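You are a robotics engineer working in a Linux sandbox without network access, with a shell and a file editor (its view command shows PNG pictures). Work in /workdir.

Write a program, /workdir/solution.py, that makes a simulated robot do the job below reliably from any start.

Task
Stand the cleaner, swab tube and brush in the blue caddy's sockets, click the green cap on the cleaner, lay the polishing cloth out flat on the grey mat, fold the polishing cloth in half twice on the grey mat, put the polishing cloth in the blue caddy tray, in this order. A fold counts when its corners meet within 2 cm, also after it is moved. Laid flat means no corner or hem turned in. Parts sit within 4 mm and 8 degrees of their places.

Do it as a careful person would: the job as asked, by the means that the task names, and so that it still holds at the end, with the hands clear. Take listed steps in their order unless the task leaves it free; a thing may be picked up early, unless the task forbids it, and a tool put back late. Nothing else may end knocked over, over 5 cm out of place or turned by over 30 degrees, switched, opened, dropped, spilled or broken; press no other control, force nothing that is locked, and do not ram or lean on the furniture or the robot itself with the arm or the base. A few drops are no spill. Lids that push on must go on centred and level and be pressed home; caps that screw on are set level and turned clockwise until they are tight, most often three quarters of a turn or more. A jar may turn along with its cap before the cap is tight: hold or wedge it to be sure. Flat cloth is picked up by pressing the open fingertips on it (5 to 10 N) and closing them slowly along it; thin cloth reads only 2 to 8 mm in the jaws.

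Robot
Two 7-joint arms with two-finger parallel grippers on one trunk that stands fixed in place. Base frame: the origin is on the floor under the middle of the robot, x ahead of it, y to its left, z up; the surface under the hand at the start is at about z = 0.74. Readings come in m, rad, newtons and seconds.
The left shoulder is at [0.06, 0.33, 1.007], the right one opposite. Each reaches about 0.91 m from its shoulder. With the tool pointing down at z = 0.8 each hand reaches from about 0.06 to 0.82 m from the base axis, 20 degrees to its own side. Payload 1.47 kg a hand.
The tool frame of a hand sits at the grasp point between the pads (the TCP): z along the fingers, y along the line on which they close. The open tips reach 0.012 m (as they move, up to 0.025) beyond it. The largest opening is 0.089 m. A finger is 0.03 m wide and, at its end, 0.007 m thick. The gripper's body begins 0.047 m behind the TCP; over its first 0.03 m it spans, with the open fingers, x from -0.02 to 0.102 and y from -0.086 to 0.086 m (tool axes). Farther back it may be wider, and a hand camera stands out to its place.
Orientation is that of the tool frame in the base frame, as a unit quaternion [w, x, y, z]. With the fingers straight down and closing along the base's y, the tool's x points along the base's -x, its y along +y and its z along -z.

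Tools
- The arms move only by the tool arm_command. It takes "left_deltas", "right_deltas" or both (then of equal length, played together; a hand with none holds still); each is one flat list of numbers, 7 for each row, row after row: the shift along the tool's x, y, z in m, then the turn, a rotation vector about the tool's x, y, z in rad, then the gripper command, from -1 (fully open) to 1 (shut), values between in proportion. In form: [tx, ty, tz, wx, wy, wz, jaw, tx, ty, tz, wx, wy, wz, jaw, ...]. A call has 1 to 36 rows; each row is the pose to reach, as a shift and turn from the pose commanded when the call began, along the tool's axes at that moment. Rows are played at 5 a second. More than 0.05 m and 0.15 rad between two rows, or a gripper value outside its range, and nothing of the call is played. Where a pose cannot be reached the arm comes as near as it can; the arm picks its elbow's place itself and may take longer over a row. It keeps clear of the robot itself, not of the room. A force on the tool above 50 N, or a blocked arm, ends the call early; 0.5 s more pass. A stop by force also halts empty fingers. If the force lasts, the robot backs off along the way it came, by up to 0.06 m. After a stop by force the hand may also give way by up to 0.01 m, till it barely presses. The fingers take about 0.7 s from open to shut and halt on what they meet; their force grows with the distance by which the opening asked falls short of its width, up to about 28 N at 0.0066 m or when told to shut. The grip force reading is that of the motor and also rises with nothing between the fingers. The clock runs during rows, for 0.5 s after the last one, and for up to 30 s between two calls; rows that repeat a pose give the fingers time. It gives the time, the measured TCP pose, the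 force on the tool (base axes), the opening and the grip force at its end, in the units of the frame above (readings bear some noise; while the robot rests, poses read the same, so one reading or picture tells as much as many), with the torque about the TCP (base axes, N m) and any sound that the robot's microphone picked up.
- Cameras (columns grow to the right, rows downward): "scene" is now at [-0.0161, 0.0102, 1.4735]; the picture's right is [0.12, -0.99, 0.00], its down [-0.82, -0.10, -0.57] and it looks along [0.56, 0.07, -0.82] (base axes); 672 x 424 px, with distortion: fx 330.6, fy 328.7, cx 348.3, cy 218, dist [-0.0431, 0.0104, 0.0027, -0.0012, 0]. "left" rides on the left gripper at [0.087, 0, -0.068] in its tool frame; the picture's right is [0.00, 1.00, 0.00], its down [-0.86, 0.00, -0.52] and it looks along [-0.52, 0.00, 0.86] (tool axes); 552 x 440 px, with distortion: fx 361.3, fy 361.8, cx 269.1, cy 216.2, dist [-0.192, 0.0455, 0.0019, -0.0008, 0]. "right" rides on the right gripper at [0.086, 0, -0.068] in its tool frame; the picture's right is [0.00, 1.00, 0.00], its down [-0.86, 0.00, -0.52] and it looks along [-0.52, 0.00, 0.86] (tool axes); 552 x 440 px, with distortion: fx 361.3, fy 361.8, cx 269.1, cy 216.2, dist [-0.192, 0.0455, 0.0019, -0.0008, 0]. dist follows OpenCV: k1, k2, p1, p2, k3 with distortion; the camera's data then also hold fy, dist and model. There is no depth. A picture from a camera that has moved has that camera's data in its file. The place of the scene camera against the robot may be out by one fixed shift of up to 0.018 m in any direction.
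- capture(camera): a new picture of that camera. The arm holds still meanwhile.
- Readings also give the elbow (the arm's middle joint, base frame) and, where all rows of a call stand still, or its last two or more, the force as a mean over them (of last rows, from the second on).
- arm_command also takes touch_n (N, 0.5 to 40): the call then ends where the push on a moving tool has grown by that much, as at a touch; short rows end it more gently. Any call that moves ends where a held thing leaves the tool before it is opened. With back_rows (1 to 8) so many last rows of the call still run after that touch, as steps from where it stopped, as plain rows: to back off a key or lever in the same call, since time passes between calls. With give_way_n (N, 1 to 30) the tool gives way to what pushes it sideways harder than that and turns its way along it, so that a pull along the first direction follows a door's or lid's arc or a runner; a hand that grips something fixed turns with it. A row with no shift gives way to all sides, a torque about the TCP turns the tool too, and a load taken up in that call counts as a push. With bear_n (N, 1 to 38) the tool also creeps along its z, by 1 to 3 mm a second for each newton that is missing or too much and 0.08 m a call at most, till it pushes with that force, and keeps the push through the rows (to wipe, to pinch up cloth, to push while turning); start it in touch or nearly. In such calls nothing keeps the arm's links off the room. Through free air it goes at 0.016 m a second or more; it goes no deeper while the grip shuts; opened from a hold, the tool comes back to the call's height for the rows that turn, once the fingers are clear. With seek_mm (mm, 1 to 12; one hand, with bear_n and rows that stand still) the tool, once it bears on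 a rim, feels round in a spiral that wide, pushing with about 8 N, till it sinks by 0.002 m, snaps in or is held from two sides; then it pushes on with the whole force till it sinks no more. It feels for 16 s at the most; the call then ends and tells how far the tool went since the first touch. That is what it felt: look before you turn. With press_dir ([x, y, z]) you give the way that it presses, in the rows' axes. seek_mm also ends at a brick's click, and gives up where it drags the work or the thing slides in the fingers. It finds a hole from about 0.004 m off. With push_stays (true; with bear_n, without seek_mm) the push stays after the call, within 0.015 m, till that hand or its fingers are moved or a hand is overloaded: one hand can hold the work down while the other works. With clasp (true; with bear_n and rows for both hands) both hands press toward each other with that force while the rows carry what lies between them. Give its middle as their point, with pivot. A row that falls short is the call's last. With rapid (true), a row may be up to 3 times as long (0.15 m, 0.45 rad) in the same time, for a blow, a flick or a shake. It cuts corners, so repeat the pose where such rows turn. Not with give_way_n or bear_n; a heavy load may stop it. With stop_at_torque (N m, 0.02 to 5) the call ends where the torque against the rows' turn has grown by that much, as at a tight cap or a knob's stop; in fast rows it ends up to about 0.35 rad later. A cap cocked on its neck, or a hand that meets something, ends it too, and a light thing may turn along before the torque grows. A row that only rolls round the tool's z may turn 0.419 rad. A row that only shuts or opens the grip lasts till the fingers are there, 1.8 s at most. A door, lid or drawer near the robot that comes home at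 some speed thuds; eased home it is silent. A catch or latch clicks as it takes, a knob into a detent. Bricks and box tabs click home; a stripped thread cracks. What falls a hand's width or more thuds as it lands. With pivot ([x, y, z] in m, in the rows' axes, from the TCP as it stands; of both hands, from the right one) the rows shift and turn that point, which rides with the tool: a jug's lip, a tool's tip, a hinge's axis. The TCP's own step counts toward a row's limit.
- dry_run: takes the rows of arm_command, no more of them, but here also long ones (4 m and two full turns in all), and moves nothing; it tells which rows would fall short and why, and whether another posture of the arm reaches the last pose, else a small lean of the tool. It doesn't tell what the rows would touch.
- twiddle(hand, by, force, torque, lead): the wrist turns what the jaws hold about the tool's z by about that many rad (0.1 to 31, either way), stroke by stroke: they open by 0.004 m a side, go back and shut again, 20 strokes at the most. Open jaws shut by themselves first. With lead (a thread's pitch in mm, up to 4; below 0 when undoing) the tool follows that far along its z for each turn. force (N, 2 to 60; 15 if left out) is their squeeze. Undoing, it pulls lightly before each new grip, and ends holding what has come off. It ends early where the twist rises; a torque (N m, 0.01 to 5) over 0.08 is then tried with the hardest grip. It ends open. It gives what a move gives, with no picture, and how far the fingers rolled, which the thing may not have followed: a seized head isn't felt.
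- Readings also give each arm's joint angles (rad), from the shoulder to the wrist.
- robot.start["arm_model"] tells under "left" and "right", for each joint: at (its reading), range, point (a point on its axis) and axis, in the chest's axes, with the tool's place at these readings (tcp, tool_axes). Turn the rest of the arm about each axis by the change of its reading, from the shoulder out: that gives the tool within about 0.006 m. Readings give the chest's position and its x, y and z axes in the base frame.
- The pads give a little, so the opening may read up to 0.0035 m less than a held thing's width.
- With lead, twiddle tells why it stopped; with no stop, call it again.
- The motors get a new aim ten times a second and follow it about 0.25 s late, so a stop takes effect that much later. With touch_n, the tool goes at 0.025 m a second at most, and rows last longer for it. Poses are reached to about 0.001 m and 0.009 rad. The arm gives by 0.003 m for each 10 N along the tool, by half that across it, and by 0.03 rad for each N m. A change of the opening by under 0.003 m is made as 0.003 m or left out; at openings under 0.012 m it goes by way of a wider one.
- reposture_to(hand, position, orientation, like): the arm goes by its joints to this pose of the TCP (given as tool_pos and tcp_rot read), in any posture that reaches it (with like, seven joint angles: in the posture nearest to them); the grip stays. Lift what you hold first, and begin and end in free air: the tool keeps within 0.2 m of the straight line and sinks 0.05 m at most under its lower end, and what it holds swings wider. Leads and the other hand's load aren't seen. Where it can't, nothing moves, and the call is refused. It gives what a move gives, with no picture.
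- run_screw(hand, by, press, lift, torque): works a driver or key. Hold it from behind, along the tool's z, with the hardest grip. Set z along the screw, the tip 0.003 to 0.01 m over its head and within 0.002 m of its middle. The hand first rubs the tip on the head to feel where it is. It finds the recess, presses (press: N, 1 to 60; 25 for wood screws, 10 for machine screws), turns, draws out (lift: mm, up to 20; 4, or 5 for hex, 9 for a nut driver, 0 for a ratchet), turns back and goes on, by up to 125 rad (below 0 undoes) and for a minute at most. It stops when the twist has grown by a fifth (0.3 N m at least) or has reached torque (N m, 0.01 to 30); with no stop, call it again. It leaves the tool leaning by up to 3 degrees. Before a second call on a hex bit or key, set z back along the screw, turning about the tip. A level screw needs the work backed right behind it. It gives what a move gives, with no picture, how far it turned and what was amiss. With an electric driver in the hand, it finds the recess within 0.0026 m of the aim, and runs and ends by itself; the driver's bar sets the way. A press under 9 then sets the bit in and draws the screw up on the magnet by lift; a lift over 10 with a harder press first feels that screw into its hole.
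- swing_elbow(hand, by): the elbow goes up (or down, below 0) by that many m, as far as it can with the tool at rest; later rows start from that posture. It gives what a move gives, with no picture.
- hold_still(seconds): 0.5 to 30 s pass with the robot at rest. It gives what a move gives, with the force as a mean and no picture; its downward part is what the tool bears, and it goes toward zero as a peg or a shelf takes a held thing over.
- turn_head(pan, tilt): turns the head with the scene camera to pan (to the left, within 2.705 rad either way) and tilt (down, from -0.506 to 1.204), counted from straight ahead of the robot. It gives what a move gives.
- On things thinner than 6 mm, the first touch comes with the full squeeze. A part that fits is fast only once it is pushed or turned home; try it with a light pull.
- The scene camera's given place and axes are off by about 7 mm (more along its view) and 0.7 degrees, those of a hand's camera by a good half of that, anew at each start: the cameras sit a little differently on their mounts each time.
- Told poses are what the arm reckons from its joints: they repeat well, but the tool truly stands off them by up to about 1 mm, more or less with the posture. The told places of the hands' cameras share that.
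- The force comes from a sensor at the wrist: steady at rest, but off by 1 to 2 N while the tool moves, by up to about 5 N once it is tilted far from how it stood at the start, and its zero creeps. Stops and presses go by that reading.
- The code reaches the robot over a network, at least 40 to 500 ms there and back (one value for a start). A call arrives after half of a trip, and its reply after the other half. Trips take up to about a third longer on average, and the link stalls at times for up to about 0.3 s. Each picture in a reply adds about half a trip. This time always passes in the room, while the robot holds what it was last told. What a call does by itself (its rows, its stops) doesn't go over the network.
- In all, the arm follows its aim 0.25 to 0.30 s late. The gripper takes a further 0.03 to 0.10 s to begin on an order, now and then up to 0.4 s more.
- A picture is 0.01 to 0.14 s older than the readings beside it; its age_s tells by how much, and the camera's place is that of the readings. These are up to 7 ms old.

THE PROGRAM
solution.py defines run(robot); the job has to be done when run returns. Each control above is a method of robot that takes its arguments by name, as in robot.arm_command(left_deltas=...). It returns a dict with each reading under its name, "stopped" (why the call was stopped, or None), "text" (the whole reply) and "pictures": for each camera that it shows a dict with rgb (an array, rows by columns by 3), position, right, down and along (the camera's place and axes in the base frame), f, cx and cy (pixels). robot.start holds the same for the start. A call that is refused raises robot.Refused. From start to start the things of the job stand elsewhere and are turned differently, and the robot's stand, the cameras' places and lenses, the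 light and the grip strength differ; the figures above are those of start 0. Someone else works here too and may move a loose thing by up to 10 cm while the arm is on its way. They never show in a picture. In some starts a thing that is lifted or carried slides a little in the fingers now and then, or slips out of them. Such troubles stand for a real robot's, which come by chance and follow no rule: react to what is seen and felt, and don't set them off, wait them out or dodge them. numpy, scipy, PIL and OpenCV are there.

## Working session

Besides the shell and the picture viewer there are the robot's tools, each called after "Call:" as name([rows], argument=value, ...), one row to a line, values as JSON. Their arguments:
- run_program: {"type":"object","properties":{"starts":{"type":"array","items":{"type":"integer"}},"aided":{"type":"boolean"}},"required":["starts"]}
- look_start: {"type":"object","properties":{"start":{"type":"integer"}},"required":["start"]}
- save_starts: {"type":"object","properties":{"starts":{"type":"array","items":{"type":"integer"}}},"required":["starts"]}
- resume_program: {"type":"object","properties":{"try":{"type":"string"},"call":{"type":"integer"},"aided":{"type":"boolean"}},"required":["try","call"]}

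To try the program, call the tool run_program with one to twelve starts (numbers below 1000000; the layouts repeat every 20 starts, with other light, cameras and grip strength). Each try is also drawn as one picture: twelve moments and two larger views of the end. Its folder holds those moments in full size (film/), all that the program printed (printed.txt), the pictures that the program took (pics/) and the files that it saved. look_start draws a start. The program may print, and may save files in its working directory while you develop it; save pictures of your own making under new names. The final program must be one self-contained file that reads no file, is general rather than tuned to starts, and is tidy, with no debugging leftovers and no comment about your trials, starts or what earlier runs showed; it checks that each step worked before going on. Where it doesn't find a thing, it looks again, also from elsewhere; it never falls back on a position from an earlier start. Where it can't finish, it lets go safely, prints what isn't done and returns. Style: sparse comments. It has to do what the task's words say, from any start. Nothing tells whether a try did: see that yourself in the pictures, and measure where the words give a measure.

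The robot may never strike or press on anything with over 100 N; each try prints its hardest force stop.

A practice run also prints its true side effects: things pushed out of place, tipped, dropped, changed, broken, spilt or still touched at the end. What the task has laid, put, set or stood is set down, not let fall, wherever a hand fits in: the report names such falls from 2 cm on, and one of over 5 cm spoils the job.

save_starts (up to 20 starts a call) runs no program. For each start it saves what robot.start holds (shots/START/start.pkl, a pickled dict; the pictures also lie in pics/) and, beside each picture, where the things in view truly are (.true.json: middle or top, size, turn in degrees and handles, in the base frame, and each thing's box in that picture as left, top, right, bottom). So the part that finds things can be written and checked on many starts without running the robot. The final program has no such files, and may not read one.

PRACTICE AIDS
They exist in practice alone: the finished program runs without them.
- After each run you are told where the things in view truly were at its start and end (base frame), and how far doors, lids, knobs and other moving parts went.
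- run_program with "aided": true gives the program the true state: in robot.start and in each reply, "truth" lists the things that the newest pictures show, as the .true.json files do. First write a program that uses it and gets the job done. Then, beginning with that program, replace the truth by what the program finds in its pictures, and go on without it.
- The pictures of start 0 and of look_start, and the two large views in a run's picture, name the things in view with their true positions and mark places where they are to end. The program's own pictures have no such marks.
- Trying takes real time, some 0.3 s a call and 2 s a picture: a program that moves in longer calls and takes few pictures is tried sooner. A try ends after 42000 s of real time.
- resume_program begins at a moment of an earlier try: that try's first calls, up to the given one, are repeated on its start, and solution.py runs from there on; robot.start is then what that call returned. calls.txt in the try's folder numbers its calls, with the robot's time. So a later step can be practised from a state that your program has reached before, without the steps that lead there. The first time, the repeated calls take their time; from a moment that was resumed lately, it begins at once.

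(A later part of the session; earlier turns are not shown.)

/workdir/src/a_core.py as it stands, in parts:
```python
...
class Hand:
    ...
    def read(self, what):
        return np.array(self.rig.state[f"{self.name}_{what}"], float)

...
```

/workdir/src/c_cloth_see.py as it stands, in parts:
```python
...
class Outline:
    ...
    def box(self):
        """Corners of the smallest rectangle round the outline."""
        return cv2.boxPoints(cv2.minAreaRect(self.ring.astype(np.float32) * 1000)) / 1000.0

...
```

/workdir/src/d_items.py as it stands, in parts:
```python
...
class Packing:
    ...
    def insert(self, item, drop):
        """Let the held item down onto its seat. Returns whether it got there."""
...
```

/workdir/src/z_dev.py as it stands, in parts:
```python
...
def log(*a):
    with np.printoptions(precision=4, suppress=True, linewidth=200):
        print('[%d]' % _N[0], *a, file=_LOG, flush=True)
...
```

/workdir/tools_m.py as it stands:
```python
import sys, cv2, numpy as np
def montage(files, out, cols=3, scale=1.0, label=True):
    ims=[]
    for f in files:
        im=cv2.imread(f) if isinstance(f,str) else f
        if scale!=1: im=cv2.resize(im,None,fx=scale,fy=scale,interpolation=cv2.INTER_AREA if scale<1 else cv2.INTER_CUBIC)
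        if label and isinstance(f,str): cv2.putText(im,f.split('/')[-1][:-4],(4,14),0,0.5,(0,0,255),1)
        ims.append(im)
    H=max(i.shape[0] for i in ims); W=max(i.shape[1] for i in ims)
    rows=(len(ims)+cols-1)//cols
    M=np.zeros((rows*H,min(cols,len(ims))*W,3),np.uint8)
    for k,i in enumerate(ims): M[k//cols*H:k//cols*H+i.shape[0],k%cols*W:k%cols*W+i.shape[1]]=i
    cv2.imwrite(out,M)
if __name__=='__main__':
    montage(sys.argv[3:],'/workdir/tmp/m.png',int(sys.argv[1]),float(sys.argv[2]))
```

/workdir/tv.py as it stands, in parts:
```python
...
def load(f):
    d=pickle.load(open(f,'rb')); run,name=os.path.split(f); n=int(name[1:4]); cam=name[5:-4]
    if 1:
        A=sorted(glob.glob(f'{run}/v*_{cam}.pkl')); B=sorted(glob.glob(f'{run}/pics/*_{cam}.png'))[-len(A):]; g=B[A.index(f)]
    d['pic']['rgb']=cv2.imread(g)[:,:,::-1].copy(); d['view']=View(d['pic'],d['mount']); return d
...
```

```bash
cd /workdir && cat exp/f2.py exp/f3.py exp/rs.py exp/e22.py exp/e20.py exp/e21.py tl.py rl.sh tc.py
```

```text
def chk(c, tag, *more):
    c.bench.call('capture', camera='scene'); t = TRUTH.get('polishing cloth')
    gaps('chk' + tag, *more)
    if t: log('LOC', tag, np.round(1000 * c.mat.local(np.array(t['own_corners']))).astype(int).tolist())
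def seen(c, tag):
    o = c.look(); q = o.quad(); gaps('%s %.4f' % (tag, o.area), np.round(1000 * np.linalg.norm(q - np.roll(q, 1, 0), axis=1)))
    t = TRUTH.get('polishing cloth')
    if t: log('LOC', tag, np.round(1000 * c.mat.local(np.array(t['own_corners']))).astype(int).tolist())
    return o
def arc_lay(c):
    yaw = c.left.pose[3]; q = -np.pi / 2
    c.take_up(yaw - c.mat.angle - np.pi + q)
    c.carry((*c.mat.local(c.left.tips), 0.165, c.swing), step=0.025)
    arc = [(-0.13 + 0.135 * np.sin(t), 0.03 + 0.14 * np.cos(t), 0.06 - 0.012 * t, -t) for t in np.linspace(0, np.pi / 2, 7)]
    c.comb(0.17, 0.15, *arc, (0.005, -0.08, 0.015, q), (0.005, -0.11, 0.008, q))
    log('PINCH', 'end', [c.left.width]); c.where = c.mat.point(0, -0.05)[:2]; c.release(0.03)
def frame(o):
    t = o.quad(); out = unit(perp(t[0] + t[1] - t[2] - t[3]))
    return t, out, nearest_turn(bearing(out), np.pi, np.pi)
def t2(c, o, h=0.07, inset=0.017):
    t, out, yaw = frame(o); H = c.left; z = c.mat.z
    c.pinch({H: H.tips_at(lifted((t[1] + t[2]) / 2 - inset * out, z), yaw, 0.04)})
    H.go(H.at(z=z + 0.025 + h), step=0.015); chk(c, 'tent', H.width)
    H.go(H.at(z=z + 0.025 + h - 0.012), step=0.01); c.release(0.05)
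    o = seen(c, 'fold-tent'); t, out, yaw = frame(o)
    P = lambda gap, up: H.tips_at(lifted(t.mean(0), z + up), yaw, gap)
    c.bench.approach({H: P(0.075, 0)}, 0.012)
    H.go(P(0.075, 0.008), *[P(g, 0.005) for g in np.r_[np.linspace(0.065, 0, 12), 0, 0, 0]])
    H.go(H.at(z=H.position[2] + 0.03), step=0.015); H.busy = True; log('PINCH', 'mid', [H.width]); chk(c, 'mid')
    arc_lay(c)
def t5(c, o, inset=0.04, force=8, gap=0.036):
    t, out, yaw = frame(o); H = c.left
    xy = t.mean(0) if inset is None else (t[1] + t[2]) / 2 - inset * out
    p = H.tips_at(lifted(xy, c.mat.z), yaw, gap); c.bench.approach({H: p}, 0.008)
    H.go(*[H.at(gap=gap * k) for k in [1] * 9 + [0.83, 0.67, 0.5, 0.33, 0.17, 0, 0, 0]], bear_n=force); chk(c, 'shut', H.width)
    H.go(H.at(z=H.position[2] + 0.03), step=0.015); H.busy = True; log('PINCH', 'mid', [H.width]); chk(c, 'mid')
    arc_lay(c)
def t4(c, o, high=0.07, lean=0.5, f=0.028, over=0.008):
    t = o.quad(); H = c.right; z = c.mat.z
    edge, goal = (t[0] + t[1]) / 2, (t[2] + t[3]) / 2; out = -perp(unit(t[1] - t[0])); out2 = perp(unit(t[2] - t[3]))
    yaw = nearest_turn(bearing(perp(out)), -np.pi, np.pi); yaw2 = nearest_turn(bearing(perp(out2)), -np.pi, np.pi)
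    P = lambda gap, up: H.tips_at(lifted(edge + (0.004 - PINCH_GAP + gap / 2) * out, z + up), yaw, gap, -0.08 * out, 0.645)
    c.bench.approach({H: P(PINCH_GAP, 0)}, 0.008); H.grip([PINCH_GAP] * 7, bear_n=8); low = H.tips[2] - z - 0.002
    H.go(*[P(g, low) for g in np.r_[np.linspace(PINCH_GAP, 0, 9), 0, 0]]); H.busy = True
    a, b = edge - 0.032 * out, goal - f * out2
    Q = lambda s, up, gap=0.0, d=0.0: H.tips_at(lifted(a + s * (b - a) + d * out2, z + up), yaw + s * (yaw2 - yaw), gap, -(0.08 + s * (lean - 0.08)) * out2, 0.645)
    H.go(Q(0.04, 0.025), step=0.015); log('PINCH', 'scoop', [H.width]); chk(c, 'scoop'); H.look()
    H.go(Q(0.2, 0.8 * high), Q(0.5, high), Q(0.8, 0.8 * high), Q(1, 0.03, 0, over), step=0.025); chk(c, 'over', H.width)
    H.go(Q(1, 0.015, 0, over), Q(1, 0.008), step=0.008); chk(c, 'down', H.width)
    H.go(*[Q(1, 0.008 + 0.25 * g, g) for g in (0.008, 0.016, 0.024, 0.024)], Q(1, 0.06, 0.024, 0.02)); H.busy = False
    c.where = c.mat.point(-0.03, 0.08)[:2]; seen(c, 'fold-loose')
    P2 = lambda d, up: H.tips_at(lifted(goal + d * out2, z + up), yaw2, 0.0)
    c.bench.approach({H: P2(-0.04, 0)}, 0.04); H.go(P2(-0.012, 0.008), P2(-0.008, 0.002), step=0.008); c.bench.call('hold_still', seconds=5); H.go(P2(-0.008, 0.05))
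def dry(c):
    m = c.mat
    for span in (0.16, 0.13, 0.11):
        for lean in (0, 0.1):
            L, R = [h.tips_at(m.point(0, h.side * span / 2, 0.16), h.side * 1.5 * np.pi, 0.036, -h.side * lean * m.left) for h in (c.left, c.right)]
            if span == 0.16 and not lean: c.bench.approach({h: h.tips_at(m.point(0, h.side * 0.1, 0.05), h.side * 1.5 * np.pi, 0.036) for h in (c.left, c.right)}, 0.11)
            log('DRY', span, lean, c.bench.move({c.left: [L], c.right: [R]}, step=0.005, touch_n=6), c.left.tips - c.right.tips, c.bench.state['text'][-200:].replace('\n', ' '))
def tent(c, o, h=0.045, gap=0.06, low=0.006, inset=0.017, shots=True):
    t, out, yaw = frame(o); H = c.left; z = c.mat.z
    c.pinch({H: H.tips_at(lifted((t[1] + t[2]) / 2 - inset * out, z), yaw, 0.04)})
    H.go(H.at(z=z + 0.025 + h), H.at(z=z + 0.025 + h), H.at(z=z + 0.025 + h - 0.008), step=0.012); c.release(0.04)
    o = seen(c, 'fold-tent'); t, out, yaw = frame(o)
    P = lambda gap, up: H.tips_at(lifted(t.mean(0), z + up), yaw, gap)
    c.bench.approach({H: P(gap, 0)}, 0.014)
    H.go(P(gap, low + 0.002), *[P(g, low) for g in np.r_[np.linspace(gap, 0, 11)[1:], 0, 0, 0]])
    H.go(H.at(z=H.position[2] + 0.03), step=0.015); H.busy = True; log('PINCH', 'mid', [H.width])
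    if shots: chk(c, 'mid')
    c.take_up(yaw - c.mat.angle - np.pi - np.pi / 2); c.q = c.swing
def hang(c): c.carry((*c.mat.local(c.left.tips), 0.165, c.q), step=0.025)
def lay_p(c, l=0.05, a=0.12, ell=0.115, hang_=0.14, shots=True):
    hang(c); c.comb(l, hang_, (a - 0.15, l, 0.025, 0), (a - 0.03, l, 0.014, 0), (a, l, 0.012, 0))
    if shots: chk(c, 'straight')
    c.carry(*[(a - ell + ell * np.cos(t), l - ell * np.sin(t), 0.012, -t) for t in np.linspace(0, np.pi / 2, 13)[1:]], (a - ell, l - ell - 0.02, 0.008, -np.pi / 2), step=0.02)
def lay_s(c):
    hang(c); q = -np.pi / 2
    c.carry((0, 0.22, 0.155, q), (0, 0.22, 0.155, q), (0, 0.22, 0.14, q), (0, 0.12, 0.1, q), (0, -0.05, 0.018, q), (0, -0.1, 0.008, q), step=0.025)
def done(c):
    log('PINCH', 'end', [c.left.width]); c.where = c.mat.point(0, -0.02)[:2]; c.release(0.03); return seen(c, 'fold2')
def taut(c, o, inset=0.04, run=0.02, force=3.0):
    t = o.quad(); u = unit(t[3] - t[0]); inw = -perp(u); ends = {c.left: t[3], c.right: t[0]}
    c.press({h: (p + 0.022 * inw - h.side * inset * u, p + 0.022 * inw - h.side * (inset - run) * u) for h, p in ends.items()}, force - 6)
    return seen(c, 'fold1s')
def tray(c, o):
    c.stow(o, c.caddy.tray); return seen(c, 'tray')
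def stow2(c, o, gap=0.04, inset=0.017, force=8, shots=True, along=0.5):
    t = o.quad(); H = c.right; z = c.mat.z; out = -perp(unit(t[1] - t[0])); xy = t[0] + along * (t[1] - t[0]) - inset * out
    yaw = nearest_turn(bearing(out), -np.pi / 2, np.pi)
    c.bench.approach({H: H.tips_at(lifted(xy, z + 0.004), yaw, gap, limit=0.645)}, 0.01)
    H.go(*[H.at(gap=gap * k) for k in [1] * 7 + [0.83, 0.67, 0.5, 0.33, 0.17, 0, 0, 0]], bear_n=force)
    H.go(H.at(z=H.position[2] + 0.02), step=0.015); H.busy = True; log('PINCH', 'stow', [H.width])
    if shots: chk(c, 'held')
    c.take_up(yaw - c.mat.angle + np.pi / 2); ahead, left = c.mat.local(c.caddy.tray)
    c.carry((ahead, left + 0.15, 0.045, 0), (ahead, left + 0.03, 0.045, 0), (ahead, left - 0.06, 0.012, 0), step=0.025)
    if shots: chk(c, 'in', H.width)
    c.release(0.04); c.where = c.caddy.tray; return seen(c, 'tray')
def scoop(c, o, reach=0.02, tilt=0.15, force=8, along=0.5, out0=0.005, side=False, end_tilt=None):
    t = o.quad(); H = c.right; z = c.mat.z; out = -perp(unit(t[1] - t[0])); fold = t[0] + along * (t[1] - t[0]); G = reach + out0
    near = o.ring[np.abs((o.ring - fold) @ perp(out)) < 0.015]; fold = fold + ((near - fold) @ out).max() * out
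    yaw = nearest_turn(bearing(perp(out)), -np.pi, np.pi); et = tilt if end_tilt is None else end_tilt
    P = lambda g, up: H.tips_at(lifted(fold + (g / 2 - reach) * out, z + up), yaw, g, -(et + (tilt - et) * g / G) * out, 0.645)
    c.bench.approach({H: P(G, 0)}, 0.012); H.grip([G] * 7, bear_n=force); low = H.tips[2] - z - 0.002
    H.go(*[P(g, low - tilt * (G - g) / 2) for g in np.r_[np.linspace(G, 0, 9), 0, 0]]); H.busy = True
    log('PINCH', 'scoop', reach, tilt, low, H.width, H.read('force')); chk(c, 'shut')
    H.go(H.at(z=z + 0.05), step=0.015); log('PINCH', 'up', H.width)
    if side:
        L = c.left; aim = H.tips; L.go(c.bench.raised(L), L.leaned(L.viewpoint(aim, 0.17, 2 * np.pi - 1.0, 0.8))); L.look(); c.bench.park(L)
    c.take_up(yaw - c.mat.angle + np.pi)
def nudge(c, d=0.03):
    a, l = c.mat.local(c.right.tips); c.carry((a, l - 0.005, 0.045, c.swing), (a, l - d, 0.008, c.swing), step=0.02); chk(c, 'down', c.right.width)
    c.release(0.03); c.where = c.mat.point(a, l - d + 0.05)[:2]; return seen(c, 'fold2')
def resumed(robot, mat, ml, mr, edge, caddy=None):
    j = Bench(robot); j.mat = Mat(*mat); j.left.mount, j.right.mount = np.array(ml), np.array(mr); j.edge = edge
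    c = Folding(j, Caddy(j.mat.point(0.033, -0.305)[:2] if caddy is None else np.array(caddy[:2]), 0.0 if caddy is None else caddy[2])); c.where = j.mat.centre
    return c
S1 = ((0.5202, -0.0108, 0.7403, 0.0002), [-0.0003, 0.0024, -0.0015, 0.0017, 0.0006, 0.0034], [-0.0004, 0.0004, -0.001, -0.0046, -0.0046, -0.0018], -0.219, (0.5458, -0.3062, -0.026))
def guarded(f):
    def run(robot):
        try: f(robot)
        except Exception:
            import traceback; log(traceback.format_exc())
    return run
S16 = ((0.5199, 0.039, 0.74, 0.0011), [0.0003, -0.0029, 0.0039, -0.0069, -0.0025, 0.0029], [-0.0055, 0.0008, 0.0013, -0.0027, -0.0032, 0.0084], -0.219)
S9 = ((0.5208, 0.0394, 0.7392, 0.002), [-0.0021, -0.0026, 0.0115, -0.0003, -0.0049, -0.0022], [0.0011, -0.0028, -0.0008, -0.0033, 0.0062, 0.0074], -0.219)
S13 = ((0.5203, 0.1394, 0.7401, -0.0017), [-0.0014, -0.0019, -0.0041, 0.0009, -0.0061, 0.0031], [0.0012, -0.0004, 0.0044, 0.0001, -0.0056, -0.0028], -0.219)
S14 = ((0.5701, 0.0404, 0.74, 0.0047), [-0.0007, -0.0007, -0.0004, 0.0002, -0.0013, 0.0031], [0.0035, 0.0018, 0.0068, -0.0027, -0.0069, -0.0114], -0.219)
S12 = ((0.5692, -0.0585, 0.7399, -0.0023), [0.0017, -0.0007, 0.0059, -0.0036, -0.0004, -0.0028], [-0.0041, 0.0011, 0.0037, -0.0047, 0.0019, -0.0067], -0.218)
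@guarded
def run(robot):
    c = resumed(robot, *S16); c.where = c.mat.point(0, -0.02)[:2]; o = seen(c, 'fold2')
    for kw in (dict(), dict(), dict(reach=0.026, tilt=0.2)):
        scoop(c, o, **kw); o = nudge(c, 0.025)
BUDGET = 4200; INSET = 0.02; EXP = {'edge': False, 'lip': 'E'}
ORDER = [1, 2, 3, 5, 9, 12, 13, 14, 16, 18, 19, 0]
def fold2(c, o, gap, lays):
    tips = o.quad()
    spot = Spot(tips.mean(0), perp(tips[2] + tips[3] - tips[0] - tips[1]))
    yaw = nearest_turn(bearing(spot.ridge), np.pi, np.pi)
    if c.pinch({c.left: c.left.tips_at(lifted(spot.xy, c.mat.z), yaw, gap)}):
        c.take_up(yaw - c.mat.angle - np.pi - np.pi / 2); q = -np.pi / 2
        for lay in lays:
            c.carry((*c.mat.local(c.left.tips), 0.16, q), step=0.025)
            if lay == 'A':
                arc = [(-0.13 + 0.135 * np.sin(t), 0.03 + 0.14 * np.cos(t), 0.06 - 0.012 * t, -t) for t in np.linspace(0, np.pi / 2, 7)]
                c.comb(0.17, 0.15, *arc, (0.005, -0.08, 0.015, q), (0.005, -0.11, 0.008, q))
            else:
                c.carry((0, 0.22, 0.155, q), (0, 0.22, 0.155, q), (0, 0.22, 0.145, q), (0, 0.12, 0.11, q), (0, -0.05, 0.018, q), (0, -0.1, 0.008, q), step=0.025)
            c.bench.call('capture', camera='scene'); gaps('chk' + lay, gap, c.left.width)
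        c.where = c.mat.point(0, -0.05)[:2]
    c.release(0.03)
def cloth_part(j, c, pk):
    n = ORDER.index(which(j)) if which(j) in ORDER else 1; EXP['lip'] = 'FEC'[n % 3]
    o = c.spread()
    if _tm.time() - _T0 < 3000:
        EXP['lip'] = 'FEC'[(n + 1) % 3]; EXP['edge'] = EXP['lip'] == 'F'; g = c.edge_grips(o)[0]; EXP['edge'] = False
        log('ACT again' + EXP['lip']); c.lay_by_edge(*g); o = c.spread()
    P = c.corner_heights(o); gaps('stereo', np.round(P * 1000))
    c.fold_once(P[:, :2]); o = c.look(); q = o.quad(); gaps('fold1 %.4f' % o.area, np.round(1000 * np.linalg.norm(q - np.roll(q, 1, 0), axis=1)))
    fold2(c, o, (0.04, 0.06)[n // 2 % 2], ('SA', 'AS')[n % 2]); tray = pk.find_caddy().tray; o = c.look(); q = o.quad(); gaps('fold2 %.4f' % o.area, np.round(1000 * np.linalg.norm(q - np.roll(q, 1, 0), axis=1)))
    c.stow(o, tray); o = c.look(); gaps('tray')
def run(robot):
    j = Bench(robot)
    try:
        j.survey(); pk = Packing(j); pk.find_caddy()
        try:
            for item in pk.ORDER: pk.place(item)
        except Exception:
            import traceback; log(traceback.format_exc()); j.right.grip([OPEN] * 4)
        cloth_part(j, Folding(j), pk)
    except Exception:
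        import traceback; log(traceback.format_exc())
BUDGET = 3000
ORDER = [1, 2, 3, 5, 9, 12, 13, 14, 16, 18, 19, 0]
TRIALS = [('t2', t2, {}), ('t4', t4, {}), ('t2low', t2, dict(h=0.05)), ('t4flat', t4, dict(lean=0.2, high=0.1)), ('t5', t5, {}), ('t10', t5, dict(inset=None, force=22))]
def run(robot):
    j = Bench(robot)
    try:
        n = ORDER.index(which(j)) if which(j) in ORDER else 1
        j.survey(); c = Folding(j, Packing(j).find_caddy())
        if n == 0: dry(c)
        for k in (n, n + 3):
            o = c.spread(); P = c.corner_heights(o); gaps('stereo', np.round(P * 1000))
            c.fold_once(P[:, :2]); o = seen(c, 'fold1')
            name, f, kw = TRIALS[k % 6]; log('ACT', name); f(c, o, **kw); o = seen(c, 'fold2')
            if _tm.time() - _T0 > BUDGET - 600: break
            tip = o.quad()[3]; c.open_up(c.grips({c.left: corner_spot(o, tip, unit(o.quad()[0] - tip), 1)}))
    except Exception:
        import traceback; log(traceback.format_exc())
_batch = run
@guarded
def run(robot):
    if robot.start['time'] < 1: return _batch(robot)
    c = resumed(robot, *S1); o = seen(c, 'fold1'); t2(c, o); seen(c, 'fold2')
import sys,re
for r in sys.argv[1:]:
    out=[]
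    for l in open(r+'/log.txt'):
        m=re.match(r'\[(\d+)\] (.*)',l)
        if not m:
            if 'Error' in l or 'Unfinished' in l and 'raise' not in l: out.append(l.strip()[:70])
            continue
        n,t=m.groups()
        if t.startswith('SEE area'): a=t.split(); out.append('#%s %s/%s'%(n,a[2][2:5],a[3]))
        elif t.startswith(('SEE fold','SEE tray','SEE chk')): out.append('#%s '%n+re.sub(r'\.|\s+(?=\s)|(?<=\[) +','',t[4:]))
        elif t.startswith('ACT'): out.append(t.split()[1].upper())
        elif t.startswith('PINCH'): out.append('p'+re.sub(r'0\.00|[\[\] ]','',t[6:].replace(' [',':')))
        elif t.startswith('SPAN'): out.append('s'+t.split()[1][2:5])
        elif t.startswith('STOP'): out.append('STOP@%s(%s)'%(n,t[5:60]))
        elif t.startswith(('UNWIND','REFUSED')): out.append(t[0].lower()+t.split()[1][0])
        elif t.startswith(('SEEK','TOP')): out.append(t[:11])
    print(r.split('/')[-1],' '.join(out))
#!/bin/bash
# compact view of the newest try
d=$(ls -dt runs/*/ | head -1); echo $d; grep -h "SEE\|LOC\|PINCH\|STOP\|Error\|Unfin\|line " $d/log.txt | sed 's/\.  */ /g;s/\[ */[/g;s/\.\]/]/g' | awk '/LOC/{$1="";$2="";$3="";printf "  %s\n",$0;next}{printf "%s%s",(NR>1&&p?"\n":""),$0;p=1} /LOC/{p=0}' | grep -v '^$' | cut -c1-200; tail -1 $d/calls.txt; grep -o " r[0-9]* " $d/log.txt | tail -1
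import sys,re
from tv import *
def seen(run):
    out=[]
    for l in open(run+'/log.txt'):
        m=re.match(r'\[(\d+)\] SEE',l)
        if m: out+=glob.glob(f'{run}/v{int(m.group(1)):03d}_*.pkl')
    return out
if __name__=='__main__':
    cols=int(sys.argv[1]); half=float(sys.argv[2]); res=float(sys.argv[3]); first=int(sys.argv[4]); ims=[]
    for r in sys.argv[5:]:
        row=[topim(load(f),None,half,res,label=f.split('start')[-1][:-4]) for f in seen(r)[first:first+cols]]
        ims+=row+[np.zeros((2,2,3),np.uint8)]*(cols-len(row))
    montage(ims,'/workdir/tmp/m.png',cols)
```

```bash
cd /workdir && cat tv.py | head -60; python tl.py runs/023_* | cut -c1-900
```

```text
import sys,glob,pickle,os
sys.path.insert(0,'/workdir/src')
from a_core import *
from tools_m import montage
def load(f):
    d=pickle.load(open(f,'rb')); run,name=os.path.split(f); n=int(name[1:4]); cam=name[5:-4]
    if 1:
        A=sorted(glob.glob(f'{run}/v*_{cam}.pkl')); B=sorted(glob.glob(f'{run}/pics/*_{cam}.png'))[-len(A):]; g=B[A.index(f)]
    d['pic']['rgb']=cv2.imread(g)[:,:,::-1].copy(); d['view']=View(d['pic'],d['mount']); return d
def topim(d,c=None,half=0.22,res=0.0015,mark=True,label=''):
    v=d['view']; t=d['truth'].get('polishing cloth')
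    if c is None: c=t['centre'] if t else v.on_plane([276,200],0.74)
    n=int(2*half/res); a,b=np.meshgrid(np.arange(n),np.arange(n))
    im=v.sample(v.rgb,np.stack([c[0]+half-b*res,c[1]+half-a*res,np.full(a.shape,0.742)],-1))[:,:,::-1].copy()
    if t and mark:
        for k,Q in enumerate(t['own_corners']):
            P=v.on_plane(v.project(Q),0.742); q=(int(round((c[1]+half-P[1])/res)),int(round((c[0]+half-P[0])/res)))
            cv2.circle(im,q,2,(0,0,255),1); cv2.putText(im,'%d:%d'%(k,round(1000*(Q[2]-0.74))),(q[0]+4,q[1]),0,0.35,(0,0,255),1)
    cv2.putText(im,label,(3,12),0,0.4,(255,0,0),1)
    return im
if __name__=='__main__':
    cols=int(sys.argv[1]); half=float(sys.argv[2]); res=float(sys.argv[3])
    montage([topim(load(f),None,half,res,label=f.split('start')[-1][:-4]) for f in sys.argv[4:]],'/workdir/tmp/m.png',cols)
023_start0 #25 023/0.27 OPEN p0:24 p0:32 s217 #42 040/0.47 OPEN p0:24 p0:24 s268 #59 044/0.51 OPEN p0:4 p0:24 s242 #76 045/0.52 HEM p0:24,16 s242 #86 072/0.82 HEM p0:24,24 s219 #96 072/0.83 WIPE #104 085/0.97 WIPE #110 085/0.98 SHIFT ur #117 085/0.98 p0:24,24 s242 #129 fold1 00438 05 [282 6 293 11] [288 287] z [8 6 4 13] [290 139 301 142] T10 #132 chkshut 045 [252 13 280 18] [267 265] z [7 6 4 13] 00051 pmid:19 #134 chkmid 046 [259 14 289 19] [276 272] z [7 6 4 13] pend:19 #140 fold2 00297 035 [11 192 45 155] [164 182] z [1 14 1 1] [140 246 100 165]
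023_start1 #32 023/0.27 OPEN p0:24 p0:19 s251 #49 054/0.63 HEM p0:24,24 s256 #59 067/0.78 WIPE ul #67 060/0.7 HEM p0:17,67 s230 #77 071/0.81 HEM p0:24,19 s231 #87 067/0.77 WIPE #93 068/0.77 WIPE #99 068/0.78 HEM ul p0:17,31 s257 #111 067/0.77 WIPE #117 074/0.85 SMOOTH STOP@117(press None) #122 072/0.83 WIPE #128 072/0.83 HEM p0:24,24 s251 #138 065/0.75 WIPE #144 078/0.89 WIPE ur #152 079/0.9 SMOOTH #161 079/0.91 HEM p0:24,17 s262 #171 067/0.77 <run_path>.Unfinished: the cloth is not laid flat
023_start12 #25 023/0.28 OPEN ul p0:23 p0:23 s224 #44 057/0.67 HEM p0:23,23 s249 #54 073/0.84 WIPE #60 084/0.96 p0:23,23 s242 #72 fold1 00437 05 [12 292 4 285] [293 284] z [1 1 3 7] [284 144 297 142] T10 #75 chkshut 045 [12 265 3 258] [266 257] z [1 1 3 8] 00053 pmid:23 #77 chkmid 045 [12 268 3 261] [269 260] z [1 1 3 8] pend:23 #83 fold2 00224 026 [11 4 13 10] [9 14] z [2 2 4 1] [143 139 148 144] p0:53 p0:21 s214 #102 029/0.34 OPEN p0:23 p0:23 s235 #119 041/0.48 OPEN p0:21 p0:23 s228 #136 069/0.8 <run_path>.Unfinished: the cloth is not laid flat
023_start13 ur ul #30 025/0.3 OPEN p0:23 p0:23 s253 #47 050/0.59 HEM p0:23,23 s257 #57 072/0.85 WIPE #63 086/0.98 p0:23,23 s248 #75 fold1 00441 052 [295 8 292 5] [299 288] z [1 2 2 1] [296 140 297 142] T2 p0:43 #80 chktent 038 [228 7 225 4] [231 222] z [1 2 3 1] 00043 #84 fold-tent 00325 038 [227 9 222 4] [230 219] z [1 2 3 1] [227 142 201 144] pmid:0.0132 #88 chkmid 032 [195 13 184 3] [197 182] z [1 3 3 1] pend:43 #94 fold2 00233 027 [20 26 77 33] [51 45] z [1 1 1 1] [176 145 127 134] ul p0:23 p0:23 s263 #113 055/0.64 HEM p0:23,23 s255 #123 072/0.84 WIPE #129 086/0.98 p0:23,23 s245 #141 fold1 00442 052 [297 5 293 5] [298 292] z [1 2 2 1] [294 141 299 143] T4FLAT pscoop:43 #146 chkscoop 046 [283 9 276 4] [284 275] z [35 38 2 1] #149 chkover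 023 [67 7 74 5] [70 70] z [32 36 2 1] 00043 #151 chkdown 023 [64 7 66 4] [66 63] z [19 16 2 1] 00043 #154 fold-loose 00234 027 [29 27 31 4] [31 32] z
023_start14 ur #26 021/0.25 OPEN p0:35 p0:16 s240 #43 048/0.57 HEM p0:24,24 s262 #53 073/0.84 WIPE #59 087/0.98 p0:24,24 s245 #71 fold1 00440 051 [295 9 291 5] [299 287] z [1 2 2 1] [295 140 290 141] T4 pscoop:19 #76 chkscoop 048 [294 37 283 4] [297 280] z [1 34 2 1] #79 chkover 03 [153 120 82 5] [157 80] z [3 48 2 1] 00019 #81 chkdown 03 [153 115 74 4] [157 74] z [3 29 2 1] 00019 #84 fold-loose 00267 031 [153 161 8 4] [157 11] z [3 5 1 1] [189 160 145 143] #90 fold2 00263 031 [145 155 7 5] [151 11] z [1 5 1 1] [185 159 144 142] p0:19 p0:24 s288 #107 057/0.66 HEM p0:24,0.0 #113 055/0.63 HEM p0:29,24 s170 #123 057/0.67 OPEN p0:24 p0:32 s212 #140 045/0.52 OPEN p0:24 p0:19 s228 #157 048/0.56 <run_path>.Unfinished: the cloth is not laid flat
023_start16 ur #26 027/0.32 OPEN p0:31 p0:2 s220 #43 052/0.61 HEM p0:23,27 s261 #53 073/0.85 WIPE #59 086/0.99 p0:23,23 s244 #71 fold1 00443 05 [295 8 283 5] [291 287] z [1 3 3 1] [293 142 296 142] T2LOW p0:43 #76 chktent 041 [255 9 242 4] [251 246] z [1 3 3 1] 00043 #80 fold-tent 00368 042 [255 9 242 5] [251 246] z [1 3 3 1] [252 143 229 144] pmid:35 #84 chkmid 033 [211 8 198 5] [206 203] z [1 3 3 1] pend:35 #90 fold2 00228 026 [3 11 5 11] [10 13] z [7 6 10 9] [152 146 146 141] p0:23 p0:2 s291 #107 049/0.57 HEM p0:23,23 s256 #117 071/0.81 WIPE #123 087/0.98 p0:23,23 s248 #135 fold1 00444 05 [ 5 293 5 291] [296 288] z [1 1 4 2] [294 130 298 146] T10 #138 chkshut 044 [ 6 266 3 261] [267 260] z [1 1 4 2] 00035 pmid:27 #140 chkmid 044 [ 6 271 4 267] [273 265] z [1 1 4 2] pend:27 #146 fold2 00231 027 [18 11 13 10] [24 9] z [1 1 4 1] [143 141 148 143]
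023_start18 ul ur #31 024/0.27 OPEN p0:32 p0:88 s223 #48 041/0.48 OPEN p0:24 p0:0.0 #63 038/0.44 OPEN p0:24 p0:32 s275 #82 039/0.45 OPEN p0:32 p0:24 s213 #99 040/0.47 OPEN p0:2 p0:24 s309 #116 064/0.74 HEM ur p0:24,24 s240 #128 072/0.83 WIPE #134 084/0.94 p0:2,24 s239 #146 fold1 00436 05 [288 6 291 6] [292 287] z [7 1 1 5] [291 140 291 141] T4FLAT pscoop:64 #151 chkscoop 046 [279 6 282 12] [282 278] z [7 1 18 29] #154 chkover 023 [61 7 58 29] [59 63] z [8 1 9 36] 0006 #156 chkdown 023 [48 8 58 34] [58 53] z [9 1 7 36] 00064 #159 fold-loose 00228 027 [22 4 24 16] [22 23] z [3 1 20 6] [150 150 150 140] #165 fold2 00231 027 [22 3 21 13] [19 23] z [3 1 15 4] [149 149 150 145]
023_start19 ul #26 022/0.25 OPEN p0:22 p0:07 #41 026/0.31 OPEN p0:22 p0:59 s241 #60 023/0.28 OPEN p0:52 p1:44 s205 #81 024/0.28 OPEN p0:78 p0:22 s289 #98 055/0.64 HEM p0:22,22 s249 #108 071/0.82 WIPE #114 085/0.97 p0:22,22 s247 #126 fold1 00442 05 [ 6 293 5 294] [294 293] z [6 12 7 1] [294 147 296 146] T5 #129 chkshut 046 [ 6 279 6 280] [280 279] z [6 12 7 1] 00059 pmid:59 #131 chkmid 046 [ 5 276 6 278] [277 277] z [5 12 7 1] pend:41 #137 fold2 00240 027 [30 19 20 10] [38 16] z [4 1 1 3] [135 142 128 163]
023_start2 ul #26 021/0.25 OPEN p0:24 p0:19 s233 #43 042/0.49 OPEN p1:29 p0:19 s220 #62 041/0.48 OPEN p0:32 p0:43 s233 #79 060/0.7 HEM p0:36,29 s239 #89 064/0.74 OPEN p0:24 p0:36 s224 #108 031/0.36 OPEN p1:36 p0:36 s228 #129 024/0.29 <run_path>.Unfinished: the cloth is not laid flat
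023_start3 ur #27 022/0.26 OPEN p0:31 p0:19 s246 #44 046/0.54 HEM p0:24,36 s215 #54 047/0.54 OPEN p0:31 p0:19 s227 #71 045/0.53 HEM p0:24,29 s213 ur #83 053/0.61 HEM p0:0.0103,24 s175 #93 056/0.65 OPEN p0:24 p0:24 s251 ur #112 066/0.75 WIPE #118 076/0.87 WIPE #124 084/0.95 HEM p0:19,24 s240 #134 071/0.83 <run_path>.Unfinished: the cloth is not laid flat
023_start5 ur #28 024/0.29 OPEN p0:19 p0:34 s231 #47 032/0.4 OPEN p0:23 p0:3 s259 #64 056/0.67 HEM p0:23,19 s213 ur #76 068/0.8 WIPE #82 083/0.97 WIPE #88 085/0.99 SHIFT #93 085/0.98 p0:23,23 s246 #105 fold1 00434 049 [292 6 289 5] [293 288] z [6 3 1 2] [288 144 295 143] T4FLAT pscoop:27 #110 chkscoop 044 [269 26 276 5] [270 276] z [34 13 1 2] #113 chkover 024 [37 79 78 5] [38 80] z [38 35 1 2] 00027 #115 chkdown 025 [33 48 66 4] [34 67] z [30 30 1 2] 00027 #118 fold-loose 00209 025 [23 61 69 5] [24 71] z [23 25 1 2] [140 148 128 149] #124 fold2 00208 024 [23 54 68 5] [25 69] z [21 27 1 2] [141 148 127 145] p0:34 p0:23 s245 #141 040/0.47 OPEN p0:23 p0:42 s236 ur #160 047/0.56 <run_path>.Unfinished: the cloth is not laid flat
023_start9 ur #26 022/0.26 OPEN p0:23 STOP@30(fell short) STOP@32(fell short) p0:17 s269 ul #47 049/0.57 HEM p0:23,23 s257 #57 072/0.85 WIPE #63 086/1.0 p0:23,23 s245 #75 fold1 00441 051 [295 5 291 2] [296 290] z [1 3 2 1] [293 143 296 141] T5 #78 chkshut 047 [278 5 275 2] [279 274] z [1 3 2 1] 00044 pmid:44 #80 chkmid 045 [269 5 265 2] [270 264] z [1 3 2 1] pend:4 #86 fold2 00235 027 [4 5 14 15] [17 7] z [3 1 1 5] [150 144 136 147] ul p0:23 p1:27 s205 #107 051/0.59 HEM p0:23,23 s217 #117 071/0.82 WIPE ur #125 084/0.96 SMOOTH STOP@128(press None) #130 086/0.99 p0:23,23 s244 #142 fold1 00441 05 [ 7 290 4 286] [290 286] z [1 1 3 3] [285 145 297 145] T4 pscoop:23 #147 chkscoop 048 [42 288 4 275] [288 275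] z [6 1 3 32] #150 chkover 028 [111 120 3 80] [118 81] z [11 1 3 55] 00023 #152 chkdown 027 [107 120 3 76] [119 76] z [9 1 3 40] 00023 #155 fold-loose 00242 028 [79 120 3 61] [119 61] z [9 
```

```bash
cd /workdir
cat > tmp/boxes.py <<'E'
import sys,re,glob
sys.path.insert(0,'/workdir')
from tv import *
ns={}
exec(open('/workdir/src/a_core.py').read()+open('/workdir/src/b_mat.py').read()+open('/workdir/src/c_cloth_see.py').read(),ns)
tag=sys.argv[1]
rows=[]
for r in sys.argv[2:]:
    try: L=open(r+'/log.txt').read().split('\n')
    except: continue
    for l in L:
        m=re.match(r'\[(\d+)\] SEE '+tag,l)
        if not m: continue
        fs=glob.glob(f'{r}/v{int(m.group(1)):03d}_*.pkl')
        if not fs or 'scene' in fs[0]: continue
        d=load(fs[0]); t=d['truth'].get('polishing cloth')
        if not t: continue
        C=np.array(t['own_corners']); o=ns['Outline'](d['view'],C.mean(0)[:2]*0+np.array(t['centre'][:2]),0.741)
        b=o.box(); s=[np.linalg.norm(b[0]-b[1]),np.linalg.norm(b[1]-b[2])]
        if abs((b[0]-b[1])[0])<abs((b[0]-b[1])[1]): s=s[::-1]
        D=np.linalg.norm(C[:,None]-C,axis=-1)
        g=D.max() if tag!='fold1' else np.sort(D[np.triu_indices(4,1)])[1]
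        rows.append((g,'%s#%s gap %3d box %3d %3d area %.4f fill %.3f'%(r.split('/')[-1],m.group(1),1000*g,1000*s[0],1000*s[1],o.area,o.area/s[0]/s[1])))
for g,s in sorted(rows): print(s)
E
python tmp/boxes.py fold2 runs/02[1-7]* 2>&1 | head -60; python tmp/boxes.py fold1 runs/02[1-3]* | head -40
```

```text
023_start16#90 gap  13 box 151 154 area 0.0228 fill 0.971
021_start9#187 gap  13 box 158 153 area 0.0233 fill 0.952
027_start16#32 gap  13 box 154 156 area 0.0229 fill 0.954
027_start16#12 gap  14 box 154 156 area 0.0231 fill 0.958
027_start16#22 gap  14 box 155 156 area 0.0232 fill 0.955
023_start12#83 gap  14 box 158 150 area 0.0224 fill 0.934
025_start16#24 gap  14 box 154 158 area 0.0232 fill 0.952
026_start16#2 gap  14 box 154 157 area 0.0232 fill 0.952
027_start16#2 gap  14 box 154 158 area 0.0232 fill 0.951
022_start1#210 gap  14 box 158 153 area 0.0233 fill 0.954
023_start9#86 gap  16 box 160 153 area 0.0234 fill 0.952
024_start16#30 gap  18 box 156 160 area 0.0232 fill 0.928
021_start19#211 gap  21 box 157 157 area 0.0231 fill 0.930
022_start13#300 gap  21 box 149 164 area 0.0232 fill 0.944
023_start18#165 gap  23 box 153 155 area 0.0232 fill 0.970
023_start16#146 gap  23 box 157 155 area 0.0231 fill 0.941
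023_start13#160 gap  32 box 150 165 area 0.0237 fill 0.953
021_start1#209 gap  34 box 158 160 area 0.0236 fill 0.924
023_start19#137 gap  37 box 165 161 area 0.0240 fill 0.901
022_start14#250 gap  41 box 153 169 area 0.0234 fill 0.901
023_start5#124 gap  68 box 154 145 area 0.0208 fill 0.923
023_start13#94 gap  77 box 149 178 area 0.0233 fill 0.877
023_start9#161 gap 117 box 180 169 area 0.0242 fill 0.793
023_start14#90 gap 154 box 170 193 area 0.0263 fill 0.793
023_start0#140 gap 191 box 262 169 area 0.0297 fill 0.667
021_start14#253 gap 200 box 287 163 area 0.0332 fill 0.707
022_start18#212 gap 219 box 244 159 area 0.0277 fill 0.708
022_start13#285 gap   3 box 150 298 area 0.0442 fill 0.987
021_start1#198 gap   5 box 150 298 area 0.0439 fill 0.978
022_start18#197 gap   5 box 148 301 area 0.0439 fill 0.983
023_start16#135 gap   5 box 150 300 area 0.0444 fill 0.976
023_start13#141 gap   5 box 149 300 area 0.0443 fill 0.987
022_start14#235 gap   5 box 150 298 area 0.0441 fill 0.983
023_start9#75 gap   5 box 149 299 area 0.0439 fill 0.980
021_start19#200 gap   5 box 150 299 area 0.0442 fill 0.979
023_start19#126 gap   5 box 151 298 area 0.0443 fill 0.979
023_start5#105 gap   5 box 148 296 area 0.0433 fill 0.985
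023_start18#146 gap   6 box 151 296 area 0.0438 fill 0.977
023_start9#142 gap   6 box 150 298 area 0.0439 fill 0.982
023_start13#75 gap   7 box 148 300 area 0.0441 fill 0.987
023_start16#71 gap   8 box 151 298 area 0.0443 fill 0.981
023_start14#71 gap   8 box 149 298 area 0.0440 fill 0.981
021_start9#174 gap   9 box 150 300 area 0.0441 fill 0.977
022_start1#195 gap   9 box 148 298 area 0.0439 fill 0.989
023_start0#129 gap  11 box 148 302 area 0.0437 fill 0.971
023_start12#72 gap  11 box 149 298 area 0.0437 fill 0.980
021_start14#242 gap  35 box 153 304 area 0.0445 fill 0.953
```

```bash
cd /workdir && python tv.py 3 0.1 0.0005 runs/023_start16/v146_*.pkl runs/021_start19/v211_*.pkl runs/023_start18/v165_*.pkl runs/022_start13/v300_*.pkl runs/021_start1/v209_*.pkl runs/025_start16/v024_*.pkl
```

```text
(no output)
```

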